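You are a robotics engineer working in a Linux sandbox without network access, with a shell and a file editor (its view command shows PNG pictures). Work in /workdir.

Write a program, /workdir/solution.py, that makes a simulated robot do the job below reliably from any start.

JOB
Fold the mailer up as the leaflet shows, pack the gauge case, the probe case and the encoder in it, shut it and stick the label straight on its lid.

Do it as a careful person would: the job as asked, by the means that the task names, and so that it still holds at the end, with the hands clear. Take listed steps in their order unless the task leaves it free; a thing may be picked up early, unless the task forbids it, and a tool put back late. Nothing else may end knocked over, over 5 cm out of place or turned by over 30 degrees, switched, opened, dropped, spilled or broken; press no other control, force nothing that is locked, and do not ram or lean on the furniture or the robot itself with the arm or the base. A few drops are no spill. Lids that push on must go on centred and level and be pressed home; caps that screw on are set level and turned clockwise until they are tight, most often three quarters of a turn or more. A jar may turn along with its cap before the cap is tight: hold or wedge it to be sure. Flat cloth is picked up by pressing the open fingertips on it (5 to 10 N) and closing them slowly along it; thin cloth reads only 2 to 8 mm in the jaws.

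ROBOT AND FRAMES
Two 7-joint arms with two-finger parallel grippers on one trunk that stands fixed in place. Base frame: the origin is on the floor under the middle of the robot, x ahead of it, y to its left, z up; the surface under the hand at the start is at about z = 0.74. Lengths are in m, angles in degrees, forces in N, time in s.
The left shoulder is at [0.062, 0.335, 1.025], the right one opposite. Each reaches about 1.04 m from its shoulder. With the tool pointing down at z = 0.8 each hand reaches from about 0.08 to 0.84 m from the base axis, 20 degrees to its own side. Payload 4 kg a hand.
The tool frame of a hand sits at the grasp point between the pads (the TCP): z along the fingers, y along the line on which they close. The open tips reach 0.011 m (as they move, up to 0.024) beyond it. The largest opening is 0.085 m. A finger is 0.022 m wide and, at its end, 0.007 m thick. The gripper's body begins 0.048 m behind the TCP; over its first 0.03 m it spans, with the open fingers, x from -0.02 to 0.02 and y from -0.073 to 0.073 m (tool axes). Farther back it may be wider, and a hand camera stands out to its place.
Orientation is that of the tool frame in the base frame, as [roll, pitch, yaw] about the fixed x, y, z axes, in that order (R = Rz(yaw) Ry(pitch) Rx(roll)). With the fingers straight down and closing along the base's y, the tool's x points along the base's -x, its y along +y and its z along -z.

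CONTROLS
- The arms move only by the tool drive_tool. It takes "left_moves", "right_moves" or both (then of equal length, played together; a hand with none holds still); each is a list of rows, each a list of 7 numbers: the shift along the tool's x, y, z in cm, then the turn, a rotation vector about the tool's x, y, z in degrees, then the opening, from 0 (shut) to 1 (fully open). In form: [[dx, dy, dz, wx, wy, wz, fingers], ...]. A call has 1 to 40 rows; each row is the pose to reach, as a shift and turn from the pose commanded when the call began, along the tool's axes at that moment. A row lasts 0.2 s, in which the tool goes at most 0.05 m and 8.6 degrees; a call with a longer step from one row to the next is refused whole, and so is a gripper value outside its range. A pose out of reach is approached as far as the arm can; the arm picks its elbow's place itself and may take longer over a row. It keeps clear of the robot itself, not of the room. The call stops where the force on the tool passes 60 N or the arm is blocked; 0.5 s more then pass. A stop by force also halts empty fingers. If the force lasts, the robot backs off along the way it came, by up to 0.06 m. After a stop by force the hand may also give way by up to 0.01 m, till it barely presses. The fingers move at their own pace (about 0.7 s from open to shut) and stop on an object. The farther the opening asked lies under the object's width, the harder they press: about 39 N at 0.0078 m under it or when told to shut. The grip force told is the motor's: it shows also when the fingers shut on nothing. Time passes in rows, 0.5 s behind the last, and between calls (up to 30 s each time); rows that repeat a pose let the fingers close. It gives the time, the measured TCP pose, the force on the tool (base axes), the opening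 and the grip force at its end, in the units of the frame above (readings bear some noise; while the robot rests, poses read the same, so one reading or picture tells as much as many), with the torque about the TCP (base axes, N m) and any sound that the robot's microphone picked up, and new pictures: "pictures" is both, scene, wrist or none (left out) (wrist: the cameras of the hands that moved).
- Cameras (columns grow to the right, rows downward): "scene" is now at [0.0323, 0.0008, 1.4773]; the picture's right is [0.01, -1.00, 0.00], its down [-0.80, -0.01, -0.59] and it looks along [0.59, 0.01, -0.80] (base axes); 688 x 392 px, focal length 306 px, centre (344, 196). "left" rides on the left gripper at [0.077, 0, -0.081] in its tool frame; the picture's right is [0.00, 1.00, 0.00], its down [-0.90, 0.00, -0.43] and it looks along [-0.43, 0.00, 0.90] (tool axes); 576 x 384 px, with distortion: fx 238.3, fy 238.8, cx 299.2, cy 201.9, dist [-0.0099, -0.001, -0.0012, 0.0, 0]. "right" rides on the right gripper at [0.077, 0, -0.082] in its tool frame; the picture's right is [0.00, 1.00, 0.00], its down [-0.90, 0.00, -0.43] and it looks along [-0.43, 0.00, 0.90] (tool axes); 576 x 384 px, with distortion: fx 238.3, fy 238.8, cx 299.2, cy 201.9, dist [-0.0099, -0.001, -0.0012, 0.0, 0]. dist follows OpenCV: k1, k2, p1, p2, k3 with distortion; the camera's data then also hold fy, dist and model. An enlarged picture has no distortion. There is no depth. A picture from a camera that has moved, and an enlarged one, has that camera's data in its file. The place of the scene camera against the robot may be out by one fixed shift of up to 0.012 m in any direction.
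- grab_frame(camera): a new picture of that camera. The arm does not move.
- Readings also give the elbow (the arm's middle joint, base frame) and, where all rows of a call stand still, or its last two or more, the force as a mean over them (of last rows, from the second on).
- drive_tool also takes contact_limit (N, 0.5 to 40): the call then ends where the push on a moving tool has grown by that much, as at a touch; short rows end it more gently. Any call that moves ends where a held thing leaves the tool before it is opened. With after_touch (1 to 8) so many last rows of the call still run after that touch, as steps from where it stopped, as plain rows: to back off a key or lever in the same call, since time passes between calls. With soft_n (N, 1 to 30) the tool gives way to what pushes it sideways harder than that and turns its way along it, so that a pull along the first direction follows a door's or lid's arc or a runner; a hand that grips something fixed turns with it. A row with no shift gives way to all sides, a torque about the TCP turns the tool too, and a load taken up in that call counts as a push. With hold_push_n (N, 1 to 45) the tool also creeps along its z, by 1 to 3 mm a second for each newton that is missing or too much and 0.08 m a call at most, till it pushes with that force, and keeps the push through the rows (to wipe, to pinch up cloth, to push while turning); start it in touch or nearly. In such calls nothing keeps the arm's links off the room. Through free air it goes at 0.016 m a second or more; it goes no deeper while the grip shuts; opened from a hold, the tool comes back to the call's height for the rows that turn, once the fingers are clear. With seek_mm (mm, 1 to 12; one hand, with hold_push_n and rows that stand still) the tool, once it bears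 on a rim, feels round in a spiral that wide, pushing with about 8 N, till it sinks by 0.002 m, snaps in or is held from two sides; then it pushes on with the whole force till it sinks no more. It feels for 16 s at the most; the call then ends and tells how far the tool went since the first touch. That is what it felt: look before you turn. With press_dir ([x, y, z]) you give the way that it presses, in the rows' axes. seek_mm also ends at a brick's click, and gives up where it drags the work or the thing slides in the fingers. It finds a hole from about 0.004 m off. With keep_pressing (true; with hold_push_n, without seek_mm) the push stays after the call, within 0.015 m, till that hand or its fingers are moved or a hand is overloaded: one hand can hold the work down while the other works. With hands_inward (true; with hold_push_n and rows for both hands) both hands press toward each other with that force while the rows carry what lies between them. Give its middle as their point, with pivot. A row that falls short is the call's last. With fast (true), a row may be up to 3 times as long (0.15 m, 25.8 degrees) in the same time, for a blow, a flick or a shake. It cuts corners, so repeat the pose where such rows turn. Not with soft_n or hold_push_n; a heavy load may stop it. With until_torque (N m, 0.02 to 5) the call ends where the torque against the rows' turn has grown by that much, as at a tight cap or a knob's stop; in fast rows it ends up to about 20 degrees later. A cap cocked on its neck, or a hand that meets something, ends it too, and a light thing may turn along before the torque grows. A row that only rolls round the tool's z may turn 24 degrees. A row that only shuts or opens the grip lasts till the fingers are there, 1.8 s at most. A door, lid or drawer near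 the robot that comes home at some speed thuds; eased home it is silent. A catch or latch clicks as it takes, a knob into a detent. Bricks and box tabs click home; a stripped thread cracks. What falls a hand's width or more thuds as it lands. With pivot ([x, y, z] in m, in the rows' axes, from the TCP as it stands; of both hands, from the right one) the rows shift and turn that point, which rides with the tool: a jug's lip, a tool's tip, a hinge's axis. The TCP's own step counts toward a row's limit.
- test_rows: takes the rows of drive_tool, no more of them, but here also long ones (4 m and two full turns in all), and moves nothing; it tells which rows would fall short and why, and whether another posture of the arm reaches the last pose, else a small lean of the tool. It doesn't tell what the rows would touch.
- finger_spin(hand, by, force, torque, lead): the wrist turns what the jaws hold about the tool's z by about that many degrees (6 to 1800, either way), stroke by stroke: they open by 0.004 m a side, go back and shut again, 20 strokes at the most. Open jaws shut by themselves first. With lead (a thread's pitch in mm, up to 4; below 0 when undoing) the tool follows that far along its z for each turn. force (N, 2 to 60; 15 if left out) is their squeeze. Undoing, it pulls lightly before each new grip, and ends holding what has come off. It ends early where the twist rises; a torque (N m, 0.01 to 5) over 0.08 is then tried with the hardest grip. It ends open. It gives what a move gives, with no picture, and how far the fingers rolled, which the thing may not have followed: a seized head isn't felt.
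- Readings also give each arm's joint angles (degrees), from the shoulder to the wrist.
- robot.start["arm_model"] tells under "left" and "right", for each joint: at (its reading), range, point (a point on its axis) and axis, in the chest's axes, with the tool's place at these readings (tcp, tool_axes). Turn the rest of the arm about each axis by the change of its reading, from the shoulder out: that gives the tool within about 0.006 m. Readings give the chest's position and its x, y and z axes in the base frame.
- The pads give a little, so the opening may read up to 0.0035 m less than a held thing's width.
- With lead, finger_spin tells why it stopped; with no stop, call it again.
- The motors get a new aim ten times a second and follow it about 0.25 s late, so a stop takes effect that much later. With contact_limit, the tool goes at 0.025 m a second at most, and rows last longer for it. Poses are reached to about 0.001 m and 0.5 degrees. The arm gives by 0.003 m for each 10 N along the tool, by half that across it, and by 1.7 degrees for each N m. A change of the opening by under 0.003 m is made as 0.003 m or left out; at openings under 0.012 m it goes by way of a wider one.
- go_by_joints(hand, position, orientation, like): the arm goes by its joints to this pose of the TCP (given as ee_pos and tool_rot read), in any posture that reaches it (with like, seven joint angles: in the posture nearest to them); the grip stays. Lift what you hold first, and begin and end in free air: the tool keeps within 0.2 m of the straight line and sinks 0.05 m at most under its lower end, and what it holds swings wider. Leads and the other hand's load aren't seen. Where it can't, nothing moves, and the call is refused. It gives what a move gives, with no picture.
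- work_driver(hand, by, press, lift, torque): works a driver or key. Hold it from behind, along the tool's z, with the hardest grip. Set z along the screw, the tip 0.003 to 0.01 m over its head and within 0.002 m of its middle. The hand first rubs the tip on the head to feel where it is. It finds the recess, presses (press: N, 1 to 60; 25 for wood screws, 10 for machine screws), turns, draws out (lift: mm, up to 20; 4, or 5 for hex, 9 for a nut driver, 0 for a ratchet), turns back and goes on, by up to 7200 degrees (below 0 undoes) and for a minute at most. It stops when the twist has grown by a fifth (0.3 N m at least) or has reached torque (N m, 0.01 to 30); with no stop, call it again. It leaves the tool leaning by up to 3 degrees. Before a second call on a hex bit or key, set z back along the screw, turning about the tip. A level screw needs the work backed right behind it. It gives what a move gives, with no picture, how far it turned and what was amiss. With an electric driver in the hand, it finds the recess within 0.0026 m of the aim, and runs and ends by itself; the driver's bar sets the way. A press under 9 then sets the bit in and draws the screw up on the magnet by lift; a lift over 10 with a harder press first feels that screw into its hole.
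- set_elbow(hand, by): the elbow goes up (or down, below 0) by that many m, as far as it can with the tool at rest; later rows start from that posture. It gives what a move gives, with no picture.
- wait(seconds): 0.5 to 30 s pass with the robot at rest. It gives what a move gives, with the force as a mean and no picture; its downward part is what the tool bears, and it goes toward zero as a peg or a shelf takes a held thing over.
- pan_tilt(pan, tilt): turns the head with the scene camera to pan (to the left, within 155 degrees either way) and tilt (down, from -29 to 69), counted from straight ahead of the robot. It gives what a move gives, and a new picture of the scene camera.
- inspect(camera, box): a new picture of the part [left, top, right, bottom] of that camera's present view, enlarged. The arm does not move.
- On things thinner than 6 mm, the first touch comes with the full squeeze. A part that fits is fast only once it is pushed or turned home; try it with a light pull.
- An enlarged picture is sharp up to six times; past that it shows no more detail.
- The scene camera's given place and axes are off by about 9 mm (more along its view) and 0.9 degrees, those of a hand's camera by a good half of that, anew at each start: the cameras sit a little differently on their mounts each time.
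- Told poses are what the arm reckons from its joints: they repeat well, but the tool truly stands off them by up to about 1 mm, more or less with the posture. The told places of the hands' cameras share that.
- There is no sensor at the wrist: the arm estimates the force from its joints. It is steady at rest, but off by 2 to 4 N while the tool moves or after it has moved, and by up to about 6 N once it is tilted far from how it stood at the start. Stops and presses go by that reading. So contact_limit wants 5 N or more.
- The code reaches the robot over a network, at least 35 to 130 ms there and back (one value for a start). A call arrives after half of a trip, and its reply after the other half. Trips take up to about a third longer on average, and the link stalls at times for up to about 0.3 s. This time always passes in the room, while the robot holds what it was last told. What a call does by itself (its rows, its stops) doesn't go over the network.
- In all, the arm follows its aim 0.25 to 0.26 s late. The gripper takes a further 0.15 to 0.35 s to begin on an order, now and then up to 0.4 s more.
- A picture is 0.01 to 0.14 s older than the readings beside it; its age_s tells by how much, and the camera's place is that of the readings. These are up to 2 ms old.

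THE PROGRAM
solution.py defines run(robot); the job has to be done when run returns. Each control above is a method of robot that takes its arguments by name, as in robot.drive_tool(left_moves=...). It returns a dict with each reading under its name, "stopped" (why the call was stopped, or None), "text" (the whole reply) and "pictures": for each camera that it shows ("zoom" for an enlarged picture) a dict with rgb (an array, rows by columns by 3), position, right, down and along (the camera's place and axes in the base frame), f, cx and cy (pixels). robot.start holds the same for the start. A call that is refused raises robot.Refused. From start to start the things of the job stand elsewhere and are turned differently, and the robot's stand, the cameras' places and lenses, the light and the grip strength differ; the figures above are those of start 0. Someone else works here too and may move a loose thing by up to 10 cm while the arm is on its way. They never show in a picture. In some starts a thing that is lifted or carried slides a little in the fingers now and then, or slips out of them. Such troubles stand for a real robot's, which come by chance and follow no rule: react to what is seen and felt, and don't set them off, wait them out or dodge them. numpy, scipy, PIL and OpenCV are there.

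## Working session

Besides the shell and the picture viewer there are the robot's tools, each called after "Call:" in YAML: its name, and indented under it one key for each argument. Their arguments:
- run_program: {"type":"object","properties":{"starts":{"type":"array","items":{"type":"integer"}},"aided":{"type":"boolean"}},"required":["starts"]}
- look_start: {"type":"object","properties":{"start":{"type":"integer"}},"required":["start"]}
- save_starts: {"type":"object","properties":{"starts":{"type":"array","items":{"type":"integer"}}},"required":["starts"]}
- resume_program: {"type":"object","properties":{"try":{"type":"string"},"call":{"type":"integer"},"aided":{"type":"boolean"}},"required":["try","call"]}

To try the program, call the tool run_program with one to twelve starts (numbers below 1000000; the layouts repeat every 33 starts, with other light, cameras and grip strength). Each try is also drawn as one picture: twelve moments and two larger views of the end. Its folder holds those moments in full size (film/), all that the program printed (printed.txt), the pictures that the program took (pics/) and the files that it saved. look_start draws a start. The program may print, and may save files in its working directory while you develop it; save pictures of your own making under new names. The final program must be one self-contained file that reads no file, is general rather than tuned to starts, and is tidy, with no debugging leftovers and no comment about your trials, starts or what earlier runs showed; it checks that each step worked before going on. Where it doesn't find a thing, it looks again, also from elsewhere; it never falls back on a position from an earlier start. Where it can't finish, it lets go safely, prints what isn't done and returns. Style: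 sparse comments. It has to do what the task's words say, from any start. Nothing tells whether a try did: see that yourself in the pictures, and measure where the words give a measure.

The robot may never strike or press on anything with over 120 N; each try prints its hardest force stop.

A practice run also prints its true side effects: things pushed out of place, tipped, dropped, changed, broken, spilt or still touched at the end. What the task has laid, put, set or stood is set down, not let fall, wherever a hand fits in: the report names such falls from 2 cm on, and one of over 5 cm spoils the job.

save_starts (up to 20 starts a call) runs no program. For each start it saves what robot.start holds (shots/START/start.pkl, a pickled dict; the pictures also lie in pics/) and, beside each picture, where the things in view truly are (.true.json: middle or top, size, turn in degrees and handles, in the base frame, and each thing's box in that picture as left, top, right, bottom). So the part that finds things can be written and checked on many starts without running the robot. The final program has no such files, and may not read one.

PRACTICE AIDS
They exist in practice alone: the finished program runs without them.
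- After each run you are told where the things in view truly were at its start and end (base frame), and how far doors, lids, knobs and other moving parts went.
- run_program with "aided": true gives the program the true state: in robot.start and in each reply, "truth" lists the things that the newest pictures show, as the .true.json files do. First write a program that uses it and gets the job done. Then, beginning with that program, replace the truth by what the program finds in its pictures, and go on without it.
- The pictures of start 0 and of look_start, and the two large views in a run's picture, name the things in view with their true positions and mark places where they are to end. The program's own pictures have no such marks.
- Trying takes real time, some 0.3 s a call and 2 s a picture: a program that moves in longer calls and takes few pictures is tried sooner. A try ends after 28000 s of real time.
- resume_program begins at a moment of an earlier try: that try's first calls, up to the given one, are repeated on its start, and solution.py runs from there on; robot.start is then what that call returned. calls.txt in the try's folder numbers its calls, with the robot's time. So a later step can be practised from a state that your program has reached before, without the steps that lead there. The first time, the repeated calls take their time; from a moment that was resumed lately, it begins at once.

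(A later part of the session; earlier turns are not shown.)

View /workdir/runs/020_start9/grip.png

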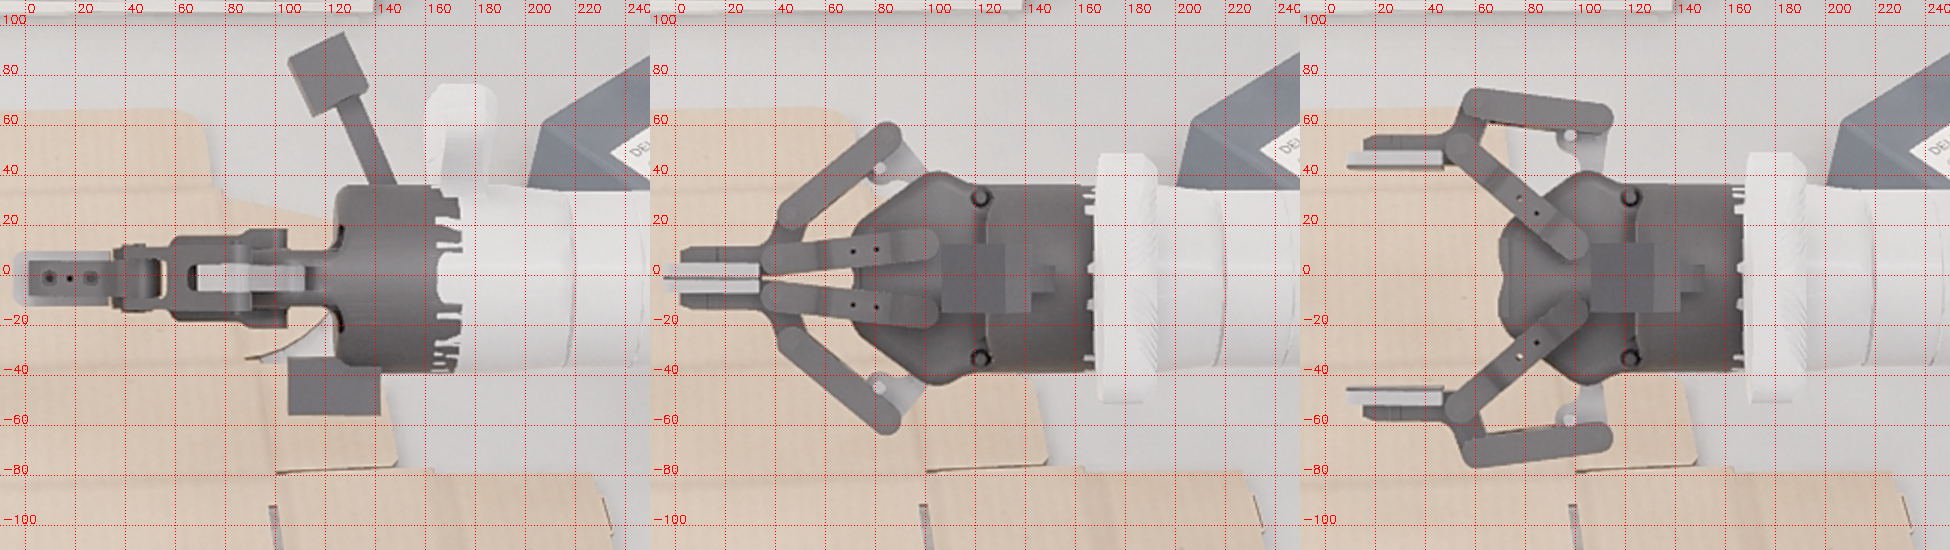

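```bash
cd /workdir
python3 - <<'EOF'
import pickle,numpy as np
s=pickle.load(open('/workdir/shots/9/start.pkl','rb'))
for h in ('left','right'): print(h,s['arm_model'][h]['range'], s['arm_model'][h]['at'])
print({k:(v if not isinstance(v,np.ndarray) else v.shape) for k,v in s['pictures']['left'].items()})
print({k:(v if not isinstance(v,np.ndarray) else v.shape) for k,v in s['pictures']['scene'].items()})
EOF
```

```text
left [[-175.0, 175.0], [-126.0, 126.0], [-175.0, 175.0], [2.0, 145.0], [-175.0, 175.0], [-117.0, 117.0], [-175.0, 175.0]] [-2.98, 11.88, -29.24, 90.02, 5.89, 79.64, 153.23]
right [[-175.0, 175.0], [-126.0, 126.0], [-175.0, 175.0], [2.0, 145.0], [-175.0, 175.0], [-117.0, 117.0], [-175.0, 175.0]] [-7.16, 18.73, -43.79, 86.84, 13.1, 79.62, 142.55]
{'position': (3,), 'right': (3,), 'down': (3,), 'along': (3,), 'f': 238.3, 'cx': 299.2, 'cy': 201.9, 'fy': 238.8, 'dist': (5,), 'model': 'radial', 'age_s': 0.028, 'rgb': (384, 576, 3)}
{'position': (3,), 'right': (3,), 'down': (3,), 'along': (3,), 'f': 285.9, 'cx': 344.0, 'cy': 196.0, 'age_s': 0.039, 'rgb': (392, 688, 3)}
```

```bash
cd /workdir; ls dev runs; wc -l dev/*.py; cat dev/lib0.py
```

```text
dev:
e1.py
e10.py
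e11.py
e2.py
e3.py
e4.py
e5.py
e6.py
e7.py
e8.py
e9.py
fold.py
kin.py
lib0.py
mk.sh
model.py
roll.py

runs:
002_start0
003_start9
004_start9
005_start9
006_start9
007_start9
008_start9
009_start9
010_start9
011_start9
012_start9
013_start9
014_start9
015_start9
016_start9
017_start9
018_start9
019_start9
020_start9
   26 dev/e1.py
    3 dev/e10.py
   21 dev/e11.py
   18 dev/e2.py
   24 dev/e3.py
   24 dev/e4.py
   21 dev/e5.py
    5 dev/e6.py
   22 dev/e7.py
   25 dev/e8.py
    9 dev/e9.py
   32 dev/fold.py
   61 dev/kin.py
  102 dev/lib0.py
   40 dev/model.py
   22 dev/roll.py
  455 total
import numpy as np, cv2, pickle
from scipy.spatial.transform import Rotation as Rot, Slerp

def unit(v):
    v=np.asarray(v,float); return v/np.linalg.norm(v)

def frame(z, y):
    z=unit(z); y=np.asarray(y,float); y=unit(y-z*(y@z)); return np.column_stack([np.cross(y,z),y,z])

def rpy(R): return Rot.from_matrix(R).as_euler('xyz',degrees=True)

class Bot:
    def __init__(s, robot):
        s.r=robot; s.last=robot.start; s.cmd={}; s.grip={}
        for h in ('left','right'):
            s.sync(h); s.grip[h]=float(np.clip(s.last[h+'_finger_gap']/0.085,0,1))
            if s.grip[h]<0.03: s.grip[h]=0.
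    def pose(s,h):
        return np.array(s.last[h+'_ee_pos']), Rot.from_euler('xyz',s.last[h+'_tool_rot'],degrees=True).as_matrix()
    def sync(s,h): s.cmd[h]=s.pose(h)
    def force(s,h): return np.array(s.last[h+'_wrist_force'])
    def note(s,r):
        for l in r.get('text','').split('\n'):
            if any(w in l.lower() for w in ('sound','click','thud','heard','crack')): print('   SOUND',l[:150],[k for k in r if k not in s.last])
        s.last={**s.last,**r}; return r
    def move(s, step=0.03, turn=8.0, hold=0, **kw):
        """left=/right= lists of (p,R,g) keyframes of equal length"""
        keys={h:kw.pop(h) for h in ('left','right') if kw.get(h) is not None}
        kw.pop('left',None); kw.pop('right',None)
        keys={h:([k] if isinstance(k,tuple) else k) for h,k in keys.items()}
        n=len(next(iter(keys.values())))
        cur={h:(*s.cmd[h],s.grip[h]) for h in keys}
        rows={h:[] for h in keys}
        for i in range(n):
            m=1; tg={}
            for h in keys:
                k=tuple(keys[h][i])+(None,)*(3-len(keys[h][i]))
                tg[h]=tuple(c if v is None else v for v,c in zip(k,cur[h]))
                p,R,g=tg[h]
                m=max(m,int(np.ceil(np.linalg.norm(np.asarray(p)-cur[h][0])/step-1e-6)),int(np.ceil(np.degrees(Rot.from_matrix(cur[h][1].T@R).magnitude())/turn-1e-6)))
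            for h in keys:
                p0,R0,g0=cur[h]; p,R,g=tg[h]; w=Rot.from_matrix(R0.T@R).as_rotvec()
                for j in range(1,m+1):
                    t=j/m; rows[h].append((p0+(np.asarray(p)-p0)*t, R0@Rot.from_rotvec(w*t).as_matrix(), g0+(g-g0)*t))
                cur[h]=(np.asarray(p,float),R,g)
        for h in rows: rows[h]+= [rows[h][-1]]*hold
        N=len(next(iter(rows.values())))
        pics=kw.pop('pictures',None)
        a=-40
        while (a:=a+40)<N:
            args={}
            for h in rows:
                p0,R0=s.cmd[h]
                args[h+'_moves']=[[*(R0.T@(p-p0)*100).tolist(),*Rot.from_matrix(R0.T@R).as_rotvec(degrees=True).tolist(),float(np.clip(g,0,1))] for p,R,g in rows[h][a:a+40]]
            if pics and a+40>=N: args['pictures']=pics
            r=s.note(s.r.drive_tool(**args,**kw))
            for h in rows:
                p,R,g=rows[h][min(a+40,N)-1]; s.cmd[h]=(p,R); s.grip[h]=g
                mp,mR=s.pose(h)
                if r['stopped'] or np.linalg.norm(mp-p)>0.028 or 'hold_push_n' in kw:
                    print('  !!',h,'stopped',r['stopped'],'err mm',np.round((mp-p)*1000,1)); s.sync(h)
            if r['stopped'] and 'left the tool' in r['stopped']:
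                import re; a+=int(re.search(r'row (\d+)',r['stopped']).group(1))-41; a=max(a,-40); continue
            if r['stopped']: break
        return r
    def joints(s,h,p,R,like=None):
        kw={} if like is None else {'like':list(map(float,like))}
        r=s.note(s.r.go_by_joints(hand=h,position=[float(x) for x in p],orientation=rpy(R).tolist(),**kw)); s.sync(h); return r
    def show(s,tag=''):
        o=f"{tag} t={s.last['time']}"
        for h in ('left','right'):
            mp,mR=s.pose(h)
            o+=f" | {h[0]} p{np.round(mp*1000,1).tolist()} e{np.round((mp-s.cmd[h][0])*1000,1).tolist()} F{s.last[h+'_wrist_force']} gap{s.last[h+'_finger_gap']} q{np.round(s.last[h+'_joint angles']).astype(int).tolist()}"
        print(o)
def truth(r): return {t['name']:t for t in r.get('truth',[])}
def angles(r): return {n[7:]:t['now'] for n,t in truth(r).items() if 'now' in t}
def project(pic,P):
    d=np.asarray(P,float)-pic['position']; z=d@pic['along']; x=d@pic['right']/z; y=d@pic['down']/z
    if 'dist' in pic and pic['dist'] is not None:
        k1,k2,p1,p2,k3=pic['dist']; r2=x*x+y*y; k=1+k1*r2+k2*r2**2+k3*r2**3
        x,y=x*k+2*p1*x*y+p2*(r2+2*x*x), y*k+p1*(r2+2*y*y)+2*p2*x*y
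    return np.stack([pic['cx']+pic['f']*x, pic['cy']+pic.get('fy',pic['f'])*y],-1)
DOWN=frame([0,0,-1],[0,1,0])
def rz(d): return Rot.from_euler('z',d,degrees=True).as_matrix()
TIP=0.024
class Box:
    def __init__(s,c,yaw): s.c=np.array([c[0],c[1],0.74]); s.yaw=yaw; s.M=rz(yaw)
    def P(s,X,Y,Z): return s.c+s.M@np.array([X,Y,Z])/1000
    def D(s,*v): return s.M@np.array(v,float)
    def loc(s,p): return s.M.T@(np.asarray(p)-s.c)*1000
    def tip(s,pos,z,y,g=0.,off=(0,0,TIP)):
        R=frame(s.D(*z),s.D(*y)); return (s.P(*pos)-R@np.array(off),R,g)
def box_from_truth(r):
    T=truth(r); m=T['mailer']; a=m['yaw']
    if 'mailer right inner wall' in T and 'mailer left inner wall' in T and abs(T['mailer right outer wall']['now'])<2 and abs(T['mailer left outer wall']['now'])<2:
        v=np.array(T['mailer right inner wall']['pivot'])-T['mailer left inner wall']['pivot']; a=np.degrees(np.arctan2(v[1],v[0]))
    return Box(m['centre'],a)
def look(b,tag='',cam='scene'):
    r=b.r.grab_frame(camera=cam); T=truth(r); m=T.get('mailer',{})
    print('  ',tag,m.get('centre'),m.get('yaw'),m.get('tilt') or '',' '.join(f"{''.join(w[0] for w in k.split()) if k!='lid' else k}={v:.0f}" for k,v in sorted(angles(r).items()) if abs(v)>1)); return r
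def sd(a): return np.sin(np.radians(a))
def cd(a): return np.cos(np.radians(a))
```

```bash
cd /workdir/dev; cat kin.py; cat model.py; cat roll.py
```

```text
class Chain:
    """forward and inverse kinematics of one arm, in the base frame"""
    def __init__(s, start, hand):
        m=start['arm_model'][hand]; C=np.array(start['chest axes']).T; o=np.array(start['chest position'])
        s.q0=np.radians(m['at']); s.lim=np.radians(m['range']); s.pt=np.array(m['point'])@C.T+o
        s.ax=np.array(m['axis'])@C.T; s.ax/=np.linalg.norm(s.ax,axis=1)[:,None]
        s.tcp=C@m['tcp']+o; s.R0=Rot.from_matrix(C@np.array(m['tool_axes']).T).as_matrix()
        s.K=np.array([[[0,-z,y],[z,0,-x],[-y,x,0]] for x,y,z in s.ax]); s.K2=s.K@s.K
    def fk(s,q):
        q=np.atleast_2d(q); n=len(q); R=np.tile(np.eye(3),(n,1,1)); t=np.zeros((n,3)); P=[];A=[]
        for i in range(7):
            P.append(R@s.pt[i]+t); A.append(R@s.ax[i]); d=(q[:,i]-s.q0[i])[:,None,None]
            R=R@(np.eye(3)+np.sin(d)*s.K[i]+(1-np.cos(d))*s.K2[i]); t=P[-1]-R@s.pt[i]
        return R@s.tcp+t, R@s.R0, np.stack(P,1), np.stack(A,1)
    def solve(s,q,p,R,n):
        for _ in range(n):
            t,Rq,P,A=s.fk(q)
            e=np.hstack([p-t,0.25*Rot.from_matrix(R@Rq.transpose(0,2,1),).as_rotvec()])
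            J=np.concatenate([np.cross(A,t[:,None]-P),0.25*A],2)
            dq=(J@np.linalg.solve(J.transpose(0,2,1)@J+1e-4*np.eye(6),e[...,None]))[...,0]
            q=q+dq/np.maximum(1,np.abs(dq).max(1,keepdims=True)/0.4)
        t,Rq,P,A=s.fk(q)
        return q,np.linalg.norm(p-t,axis=1)+0.1*np.linalg.norm(Rq-R,axis=(1,2)),P
    def strain(s,q,P):
        d=np.degrees(np.minimum(q-s.lim[:,0],s.lim[:,1]-q)); over=lambda v: np.maximum(v,0)**2
        out=P[:,3,1]*np.sign(s.pt[0,1]); far=0.40 if s.pt[0,1]>0 else 0.60
        return (over(1-d/[20,20,20,20,20,10,20]).sum(1)*2+over(1-np.abs(np.degrees(q[:,5]))/25)*2+over((out-far)/0.04)+over((0.2-out)/0.05)
                +over((1.10-P[:,3,2])/0.06)+0.1*(q[:,2]+0.3)**2+0.02*q[:,4]**2)
    def track(s,q,path):
        cost=np.zeros(len(q)); Q=[]
        for p,R,*_ in path:
            q,e,P=s.solve(q,p,R,4); cost=np.maximum(cost,s.strain(q,P)+np.maximum(e-0.001,0)*1000); Q.append(q)
        return cost,np.stack(Q,1)
    def postures(s,p,R):
        az=np.arctan2(p[1]-s.pt[0,1],p[0]-s.pt[0,0])*-np.sign(s.pt[0,1])
        q=np.array([[az+w*.7,.8,w,1.4,a,b,c] for w in np.arange(-1.5,1.1,.3) for a,b in ((0,1),(0,-1),(1.5,1),(-1.5,1)) for c in (-1.6,1.6)])
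        q,e,P=s.solve(q,p,R,25); q=(q+np.pi)%(2*np.pi)-np.pi
        flip=q.copy(); flip[:,5]*=-1; flip[:,[4,6]]-=np.pi*np.sign(flip[:,[4,6]])
        q=np.vstack([q,flip])[np.tile(e<0.002,2)]
        return q[((q>s.lim[:,0])&(q<s.lim[:,1])).all(1)]
    def best(s,path):
        q=s.postures(*path[0][:2])
        if not len(q): return 999,None
        cost,Q=s.track(q,path); i=cost.argmin(); return cost[i],Q[i]
def densify(path,step=0.03,turn=10):
    out=[path[0][:2]]
    for p,R,*_ in path[1:]:
        p0,R0=out[-1]; w=Rot.from_matrix(R0.T@R).as_rotvec(); n=int(max(1,np.ceil(np.linalg.norm(p-p0)/step),np.ceil(np.degrees(np.linalg.norm(w))/turn)))
        out+=[(p0+(p-p0)*k/n,R0@Rot.from_rotvec(w*k/n).as_matrix()) for k in range(1,n+1)]
    return out
def stage(b,h,path,z=0.98,g=None):
    """bring the hand above the start of path in a posture that suits the whole path"""
    if not hasattr(b,'chain'): b.chain={k:Chain(b.r.start,k) for k in ('left','right')}
    c=b.chain[h]; p,R,g0=path[0]; top=(np.array([p[0],p[1],max(z,p[2])]),R,g0)
    full=densify([top]+path); cost,Q=c.best(full)
    cp,cR=b.cmd[h]; up=(np.array([cp[0],cp[1],max(z,cp[2])]),cR,b.grip[h])
    now,_=c.track(np.radians([b.last[h+'_joint angles']]),densify([(cp,cR),up,top]+path))
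    print('  stage',h,'best %.2f now %.2f'%(cost,now[0]),None if Q is None else np.degrees(Q[[0,-1]]).round().astype(int).tolist())
    if now[0]<cost+0.3: b.move(**{h:[up,top,path[0]]},step=0.045)
    else:
        b.move(**{h:up},step=0.045); b.joints(h,top[0],R,np.degrees(Q[0])); b.move(**{h:[top,path[0]]},step=0.045)
X_,Y_,Z_=np.eye(3)
def hinge(parent, at, out, angle):
    """panel frame (origin, outward, sideways, inner normal) of a flap; at/out in the parent's (u,h) coordinates"""
    o,u,h,n=parent; p=o+at[0]*u+at[1]*h; d=out[0]*u+out[1]*h
    side=h if out[0] else u
    return p, d*cd(angle)+n*sd(angle), side, n*cd(angle)-d*sd(angle)
def wall(e,a,s=1):   # e=-1 front, +1 back; h = s*X
    return hinge((np.array([0,0,1.5]),e*Y_,s*X_,Z_),(66.4,0),(1,0),a)
def ear(e,s,a,f): return hinge(wall(e,a,s),(0,104.9),(0,1),f)
def lid(a,b,s=1): return hinge(wall(1,a,s),(75,0),(1,0),b)
def wing(s,a,b,f): return hinge(lid(a,b,s),(0,97),(0,1),f)
def tuck(a,b,f): return hinge(lid(a,b),(129.8,0),(1,0),f)
def outer(s,a): return hinge((np.array([0,0,1.5]),s*X_,Y_,Z_),(108.4,0),(1,0),a)
def inner(s,a,b,c): return hinge(hinge(outer(s,a),(75,0),(1,0),b),(6.7,0),(1,0),c)
def at(panel,l,h,d=0): o,u,hh,n=panel; return o+l*u+h*hh+d*n
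def lean(x,y): return unit([-np.tan(np.radians(x)),-np.tan(np.radians(y)),-1])
def toolx(z,x): z=unit(z); return frame(z,np.cross(z,x))
def push(panel,l,h,R,d=0):
    n=panel[3]; return at(panel,l,h,d-1.5-11*abs(R[:,0]@n)-7.5*abs(R[:,1]@n))
def K(B,pos,R,g=0.,off=(0,0,TIP)):
    R=B.M@R; return (B.P(*pos)-R@np.array(off),R,g)
def tip_len(w): return (np.sqrt(57.5**2-(w/2-5.6)**2)-33.2)/1000
def tipnow(b,B,h): p,R=b.pose(h); return B.loc(p+R@[0,0,TIP]).round(1)
def short(b,tag=''):
    print(tag,'t',b.last['time'],*[f"{h[0]}: F{b.last[h+'_wrist_force']} gap{b.last[h+'_finger_gap']*1000:.1f} q{np.round(b.last[h+'_joint angles']).astype(int).tolist()} ey{b.last[h+'_elbow'][1]:.2f}" for h in ('left','right')], b.last.get('sound') or '')
def zoom(b,B,tag='',size=190,c=(0,0,50)):
    pic=b.r.start['pictures'].get('scene') if 'scene' in b.r.start.get('pictures',{}) else None
    r=look(b,tag); pic=r['pictures']['scene']; u,v=project(pic,B.P(*c)); w=size*pic['f']/900
    z=b.r.inspect(camera='scene',box=[int(u-w),int(v-w*.57),int(u+w),int(v+w*.57)])['pictures']['zoom']['rgb'].copy()
    cv2.putText(z,str(tag),(5,22),0,0.7,(255,0,0),2); SHOTS.append(z)
    n=len(SHOTS); im=np.zeros((392*((n+2)//3),688*3,3),np.uint8)
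    for i,t in enumerate(SHOTS): im[392*(i//3):392*(i//3)+t.shape[0],688*(i%3):688*(i%3)+t.shape[1]]=t
    cv2.imwrite('shots.png',cv2.resize(im,None,fx=.7,fy=.7,interpolation=cv2.INTER_AREA)[...,::-1]); return r
SHOTS=[]
def hold(b,B,h,X,Y,R,depth=13,g=0.):
    z=3+11*abs(R[2,0])+4*abs(R[2,1]); off=(0,0,tip_len(g*85))
    path=[K(B,(X,Y,100),R,g,off),K(B,(X,Y,z+4),R,g,off),K(B,(X,Y,z),R,g,off)]
    stage(b,h,path); b.move(**{h:path[1]}); p=path[2][0]
    d=b.chain[h].pt[0]-p; d[2]=0
    b.move(**{h:[path[2],(p+depth/1000*(0.27*unit(d)-Z_),)]},step=.005)
def jaws(B,s,L,T,Y=0.):
    """tool pose with the inner corners of the jaw tips at L (leading) and T (trailing), given as (X,Z)"""
    L=np.array([s*L[0],Y,L[1]]); T=np.array([s*T[0],Y,T[1]]); w=np.linalg.norm(T-L); y=-s*unit(T-L)
    R=frame(np.cross(-Y_,y),y); return K(B,(L+T)/2,R,min(1,w/85),(0,0,tip_len(min(w,85))))
def side_lift(b,B,h,s):
    Rt=lambda t: toolx(lean(s*t,0),s*X_)
    def face(X,Z,t=0): R=Rt(t); return K(B,np.array([s*X,0,Z])+11*R[:,0],R)
    pre=[face(274,60),face(274,8),face(272,-1)]
    path=[face(*k) for k in ((256,-1),(255,10),(251,24),(241,41,3),(226,44,15),(205,48,20),(180,68,20),(150,80,20),(115,90,20),(85,95,20))]
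    stage(b,h,pre+path); b.move(**{h:pre[1]}); b.move(**{h:pre[2:]+path[:3]},step=.006); short(b,'lift'); look(b)
    for k in path[3:]: b.move(**{h:k},step=.010); look(b,b.force(h))
    b.move(**{h:[face(170,100,20),face(230,110,10),face(230,170,0)]}); look(b)
def side_roll(b,B,h,s):
    def lead(X,Z,t,w): L=np.array([X,Z]); return jaws(B,s,L,L+w*np.array([cd(t),-sd(t)]))
    path=[lead(*k) for k in ((225,150,20,30),(225,92,20,30),(180,95,30,50),(140,100,40,80),(105,102,45,84),(80,98,45,80))]
    down=[jaws(B,s,L,T) for L,T in (((69,85),(111,52)),((71,75),(110,52)),((75,66),(110,52)),((83,56),(110,52)),((90,49),(110,49)),((95,46),(110,46)),((99,45),(110,45)))]
    stage(b,h,path+down); b.move(**{h:path[1]})
    b.move(**{h:path[2:]},step=.012); look(b)
    for k in down:
        r=b.move(**{h:k},step=.008,hold=1); look(b,(b.force(h).tolist(),b.last[h+"_finger_gap"],r.get("sound")))
    r=b.move(**{h:(None,None,0.)},hold=4); print(r.get("sound"),b.force(h),b.last[h+"_finger_gap"]); zoom(b,B,'pinch')
    b.move(**{h:(None,None,.4)},hold=2); b.move(**{h:(b.cmd[h][0]+[0,0,.12],)}); zoom(b,B,'done')
```

```bash
cd /workdir/dev; cat e8.py; cat e9.py; cat mk.sh; cat ../shots/9/pics/000_scene.true.json | head -150
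```

```text
def run(robot):
    b=Bot(robot); B=box_from_truth(robot.start)
    RL=toolx(lean(-25,15),-X_); V=toolx(-Z_,-Y_)
    hold(b,B,'left',-30,48,RL,15); look(b)
    pre=[K(B,(30,-165,60),V),K(B,(30,-160,-1),V)]
    path=[K(B,at(wall(-1,a),75-7,30)+[0,-11,-2.5-max(0,a-35)*.4],V) for a in (0,5,10,20,30,40,50,60)]
    RT=lambda a: toolx(lean(np.interp(a,[50,120],[0,20]),np.interp(a,[50,80,120],[0,-12,0])),-Y_)
    path+=[K(B,push(wall(-1,a),62,30,RT(a)),RT(a)) for a in range(80,121,10)]
    stage(b,'right',pre+path); b.move(right=pre[1]); short(b,'hold')
    for k in path[:8]: b.move(right=k,step=0.008); look(b,b.force('right'))
    b.move(right=path[8:],step=0.012,hold=1); short(b,'120'); look(b)
    b.move(right=[K(B,push(wall(-1,a),62,30,RT(a)),RT(a)) for a in (135,150,165)],step=0.012,hold=1)
    for a in (170,175,180):
        b.move(right=K(B,push(wall(-1,a),62,30,RT(a)),RT(a)),step=0.012,hold=1); look(b,b.force('right'))
    b.move(right=[K(B,push(wall(-1,a),62,30,RT(a)),RT(a)) for a in range(160,59,-20)]+[K(B,(30,-120,110),V)]); zoom(b,B,'front up')
    a=84
    RE=toolx(lean(15,0),-Y_)
    b.move(right=[K(B,push(ear(-1,1,a,-70),48,110,RE),RE),K(B,push(ear(-1,1,a,-70),48,25,RE),RE)])
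    b.move(right=[K(B,push(ear(-1,1,a-np.interp(x,[90,180],[0,10]),x),48,25,RE),RE) for x in range(-55,171,15)],step=.015,hold=1); look(b,b.force('right'))
    b.move(right=[K(B,push(ear(-1,1,a,x),48,25,RE),RE) for x in range(150,49,-20)],hold=1); look(b,'back')
    b.move(right=K(B,push(ear(-1,1,a,50),48,110,RE),RE)); zoom(b,B,'ear')
    b.move(right=[K(B,(30,-110,110),V),K(B,(30,-110,55),V),K(B,push(wall(-1,93),58,30,V),V),K(B,(30,-110,55),V),K(B,(30,-110,150),V)]); look(b,'nudged')
    b.move(left=(b.cmd['left'][0]+[0,0,.03],))
    hold(b,B,'left',-40,0,toolx(lean(-20,0),-X_),13); short(b,'hold')
    side_lift(b,B,'right',1); side_roll(b,B,'right',1)
def run(robot):
    b=Bot(robot); B=Box((0.537,0.014),-88); h='right'; s=1
    b.grip[h]=0.
    def rep(r): look(b,(b.force(h).tolist(),b.last[h+"_finger_gap"],r.get("sound"),tipnow(b,B,h).tolist()))
    p,R=b.cmd[h]; piv=B.P(110,0,46)
    for t in (6,12,18,24,12,0,-8):
        Q=Rot.from_rotvec(B.D(0,1,0)*t,degrees=True).as_matrix()
        rep(b.move(right=(piv+Q@(p-piv),Q@R,0.),turn=4,hold=2))
    b.move(**{h:(None,None,.4)},hold=2); b.move(**{h:(b.cmd[h][0]+[0,0,.12],)}); zoom(b,B,'done')
#!/bin/bash
cat /workdir/dev/lib0.py /workdir/dev/kin.py /workdir/dev/model.py "$@" > /workdir/solution.py
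python3 -m py_compile /workdir/solution.py
{"time_s": 0.0, "things": [{"name": "mailer", "centre": [0.535, 0.012, 0.741], "size": [0.216, 0.133, 0.003], "yaw": -88.0, "tilt": 0, "foot_top_z": [0.74, 0.743], "box": [304, 207, 378, 245]}, {"name": "gauge case", "centre": [0.569, 0.414, 0.748], "size": [0.09, 0.05, 0.017], "yaw": -107.0, "tilt": 0, "foot_top_z": [0.74, 0.757], "box": [194, 203, 229, 225]}, {"name": "mailer inside", "top": [0.539, 0.012, 0.743], "size": [0.172, 0.106], "yaw": -88.0}, {"name": "probe case", "centre": [0.703, 0.259, 0.748], "size": [0.1, 0.036, 0.017], "yaw": -161.0, "tilt": 0, "foot_top_z": [0.74, 0.757], "box": [261, 172, 277, 195]}, {"name": "encoder", "centre": [0.857, 0.192, 0.748], "size": [0.06, 0.04, 0.017], "yaw": 159.0, "tilt": 0, "foot_top_z": [0.74, 0.757], "box": [286, 145, 301, 159]}, {"name": "label", "centre": [0.756, -0.344, 0.815], "size": [0.1, 0.1, 0.0], "yaw": -51.0, "tilt": 0, "foot_top_z": [0.814, 0.816], "box": [436, 154, 463, 167]}, {"name": "mailer right front ear", "centre": [0.438, -0.128, 0.741], "handles": [[0.443, -0.152, 0.741]], "moves": "turns", "axis": [-1.0, -0.04, 0.0], "pivot": [0.435, -0.098, 0.741], "now": -0.0, "shut_open": [90.0, 0.0], "box": [377, 243, 402, 266]}, {"name": "mailer left front ear", "centre": [0.427, 0.142, 0.741], "handles": [[0.43, 0.167, 0.741]], "moves": "turns", "axis": [1.0, 0.04, 0.0], "pivot": [0.426, 0.112, 0.741], "now": -0.0, "shut_open": [90.0, 0.0], "box": [282, 246, 305, 268]}, {"name": "mailer right wall top", "centre": [0.543, -0.175, 0.741], "moves": "turns", "axis": [-1.0, -0.04, 0.0], "pivot": [0.543, -0.172, 0.741], "now": 0.0, "shut_open": [90.0, 0.0], "box": [397, 207, 406, 241]}, {"name": "mailer right outer wall", "centre": [0.541, -0.134, 0.741], "moves": "turns",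 "axis": [-1.0, -0.04, 0.0], "pivot": [0.54, -0.097, 0.741], "now": -0.0, "shut_open": [90.0, 0.0], "box": [374, 206, 404, 243]}, {"name": "mailer right inner wall", "centre": [0.545, -0.215, 0.741], "handles": [[0.546, -0.245, 0.741]], "moves": "turns", "axis": [-1.0, -0.04, 0.0], "pivot": [0.543, -0.178, 0.741], "now": 0.0, "shut_open": [90.0, 0.0], "box": [399, 207, 430, 241]}, {"name": "mailer left wall top", "centre": [0.527, 0.198, 0.741], "moves": "turns", "axis": [1.0, 0.04, 0.0], "pivot": [0.527, 0.195, 0.741], "now": 0.0, "shut_open": [90.0, 0.0], "box": [276, 210, 282, 245]}, {"name": "mailer left inner wall", "centre": [0.525, 0.239, 0.741], "handles": [[0.524, 0.268, 0.741]], "moves": "turns", "axis": [1.0, 0.04, 0.0], "pivot": [0.527, 0.202, 0.741], "now": 0.0, "shut_open": [90.0, 0.0], "box": [250, 210, 280, 245]}, {"name": "mailer left outer wall", "centre": [0.529, 0.157, 0.741], "moves": "turns", "axis": [1.0, 0.04, 0.0], "pivot": [0.53, 0.12, 0.741], "now": -0.0, "shut_open": [90.0, 0.0], "box": [278, 208, 306, 246]}, {"name": "mailer front wall", "centre": [0.431, 0.007, 0.741], "moves": "turns", "axis": [-0.04, 1.0, 0.0], "pivot": [0.469, 0.009, 0.741], "now": 0.0, "shut_open": [90.0, 0.0], "box": [303, 243, 381, 269]}, {"name": "mailer right back ear", "centre": [0.643, -0.119, 0.741], "handles": [[0.641, -0.143, 0.741]], "moves": "turns", "axis": [-1.0, -0.04, 0.0], "pivot": [0.644, -0.089, 0.741], "now": 0.0, "shut_open": [90.0, 0.0], "box": [370, 190, 391, 206]}]}
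```

View /workdir/start0/pics/000_scene.png

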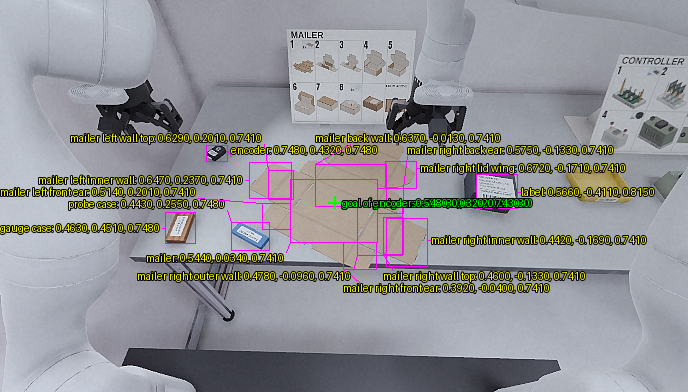

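```bash
cd /workdir; ls shots/9 shots/9/pics runs/018_start9 runs/018_start9/pics | head -60; ls *.png start0/pics 2>/dev/null; ls /tmp/*.png /tmp/*.py 2>/dev/null | head -50
```

```text
runs/018_start9:
calls.txt
film
film.png
pics
printed.txt
shots.png
solution.py

runs/018_start9/pics:
120_scene.json
120_scene.png
122_scene.json
122_scene.png
124_scene.json
124_scene.png
126_scene.json
126_scene.png
128_scene.json
128_scene.png
130_scene.json
130_scene.png
132_scene.json
132_scene.png
134_scene.json
134_scene.png
137_scene.json
137_scene.png
138_zoom.json
138_zoom.png

shots/9:
pics
start.pkl

shots/9/pics:
000_left.json
000_left.png
000_left.true.json
000_right.json
000_right.png
000_right.true.json
000_scene.json
000_scene.png
000_scene.true.json
start0/pics:
000_left.json
000_left.png
000_right.json
000_right.png
000_scene.json
000_scene.png
/tmp/a.png
/tmp/b.png
/tmp/g.py
/tmp/k.py
/tmp/l.py
/tmp/m0.png
/tmp/m1.png
/tmp/r.py
```

```bash
cd /workdir; ls runs/002_start0/pics runs/002_start0; cat runs/018_start9/calls.txt | tail -25; python3 -c "
import pickle
s=pickle.load(open('shots/9/start.pkl','rb'))
print(s.keys()); print(s['text'][:1500]); print(s['arm_model']['left'])
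for k,v in s['pictures']['left'].items(): print(k, v if k!='rgb' else v.shape)
"
```

```text
runs/002_start0:
calls.txt
film
film.png
pics
printed.txt
solution.py

runs/002_start0/pics:
000_left.json
000_left.png
000_right.json
000_right.png
000_scene.json
000_scene.png
001_zoom.json
001_zoom.png
002_zoom.json
002_zoom.png
003_zoom.json
003_zoom.png
004_zoom.json
004_zoom.png
005_zoom.json
005_zoom.png
006_zoom.json
006_zoom.png
007_zoom.json
007_zoom.png
008_zoom.json
008_zoom.png
009_zoom.json
009_zoom.png
93 131.2 s grab_frame
94 132.9 s drive_tool
95 133.0 s grab_frame
96 134.5 s drive_tool
97 134.6 s grab_frame
98 136.2 s drive_tool
99 136.2 s grab_frame
100 138.1 s drive_tool
101 138.2 s grab_frame
102 139.6 s drive_tool
103 139.7 s grab_frame
104 141.1 s drive_tool
105 141.1 s grab_frame
106 142.6 s drive_tool
107 142.7 s grab_frame
108 144.3 s drive_tool
109 144.4 s grab_frame
110 145.9 s drive_tool
111 146.0 s grab_frame
112 147.4 s drive_tool
113 147.5 s grab_frame
114 149.5 s drive_tool
115 150.9 s drive_tool
116 150.9 s grab_frame
117 151.0 s inspect
dict_keys(['stopped', 'text', 'time', 'left_ee_pos', 'left_tool_rot', 'left_wrist_force', 'left_moment', 'left_finger_gap', 'left_grip_force', 'left_joint angles', 'left_elbow', 'right_ee_pos', 'right_tool_rot', 'right_wrist_force', 'right_moment', 'right_finger_gap', 'right_grip_force', 'right_joint angles', 'right_elbow', 'chest position', 'chest axes', 'head pan, tilt', 'pictures', 'arm_model'])
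time: 0.0
left_ee_pos: [0.4162, 0.1951, 1.0719]
left_tool_rot: [-180.0, 0.0, 180.0]
left_wrist_force: [0.0, 0.0, 0.0]
left_moment: [0.0, 0.0, 0.0]
left_finger_gap: 0.0851
left_grip_force: 0.0
left_joint angles: [-3.0, 11.9, -29.2, 90.0, 5.9, 79.6, 153.2]
left_elbow: [0.1431, 0.341, 1.4369]
right_ee_pos: [0.4312, -0.1601, 1.0605]
right_tool_rot: [-180.0, 0.1, -180.0]
right_wrist_force: [0.0, 0.0, 0.0]
right_moment: [0.0, 0.0, 0.0]
right_finger_gap: 0.0851
right_grip_force: 0.0
right_joint angles: [-7.2, 18.7, -43.8, 86.8, 13.1, 79.6, 142.6]
right_elbow: [0.1891, -0.3529, 1.4252]
chest position: [-0.0, -0.0, 1.0248]
chest axes: [[1.0, 0.0, 0.0], [0.0, 1.0, 0.0], [0.0, 0.0, 1.0]]
head pan, tilt: [0.6, 50.5]
{'at': [-2.98, 11.88, -29.24, 90.02, 5.89, 79.64, 153.23], 'range': [[-175.0, 175.0], [-126.0, 126.0], [-175.0, 175.0], [2.0, 145.0], [-175.0, 175.0], [-117.0, 117.0], [-175.0, 175.0]], 'point': [[0.06, 0.33, -0.1284], [0.0597, 0.3354, 0.0], [0.1026, 0.344, 0.2059], [0.1431, 0.3405, 0.4124], [0.3234, 0.2424, 0.3755], [0.4163, 0.1952, 0.3565], [0.4162, 0.1952, 0.189]], 'axis': [[0.0, 0.0, -1.0], [-0.052, 0.9986, 0.0], [0.2055, 0.0107, 0.9786], [0.4321, 0.8962, -0.1005], [0.878, -0.4435, -0.18], [0.4509, 0.8926, 0.0004], [0.0001, 0.0005, -1.0]], 'slides': [False, False, False, False, False, False, False], 'tcp': [0.4162, 0.1952, 0.047], 'tool_axes': [[-1.0, 0.0005, -0.0001], [0.0005, 1.0, 0.0005], [0.0001, 0.0005, -1.0]]}
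position [0.3402 0.1958 1.1512]
right [9.0e-04 1.0e+00 1.4e-03]
down [ 0.903  -0.0013  0.4296]
along [ 4.296e-01  9.000e-04 -9.030e-01]
f 238.3
cx 299.2
cy 201.9
fy 238.8
dist [-0.0099 -0.001  -0.0012  0.      0.    ]
model radial
age_s 0.028
rgb (384, 576, 3)
```

View /workdir/runs/018_start9/pics/138_zoom.png

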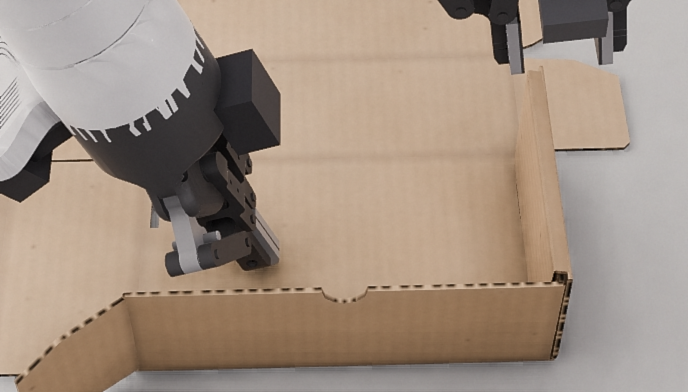

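```bash
cd /workdir; python3 -c "
import cv2,numpy as np
ims=[cv2.imread(f'runs/002_start0/pics/00{i}_zoom.png') for i in range(1,10)]
print([i.shape for i in ims])
ims=[cv2.resize(i,(460,262)) for i in ims]
cv2.imwrite('/tmp/a.png',np.vstack([np.hstack(ims[i*3:i*3+3]) for i in range(3)]))
"; cat runs/002_start0/solution.py | tail -20
```

```text
[(392, 688, 3), (392, 688, 3), (392, 688, 3), (392, 688, 3), (392, 688, 3), (392, 688, 3), (392, 688, 3), (384, 576, 3), (384, 576, 3)]
import numpy as np
def run(robot):
    print({k:(v if k!='pictures' else list(v)) for k,v in robot.start.items()})
    r = robot.inspect(camera='scene', box=[280,20,430,130])
    r = robot.inspect(camera='scene', box=[285,35,355,85])
    r = robot.inspect(camera='scene', box=[350,35,420,85])
    r = robot.inspect(camera='scene', box=[285,78,355,128])
    r = robot.inspect(camera='scene', box=[350,78,420,128])
    r = robot.inspect(camera='scene', box=[235,130,450,280])
    r = robot.inspect(camera='scene', box=[450,160,540,225])
    r = robot.inspect(camera='right', box=[30,110,200,260])
    r = robot.inspect(camera='right', box=[230,0,576,320])
    print(r['text'])
    print(dir(robot))
```

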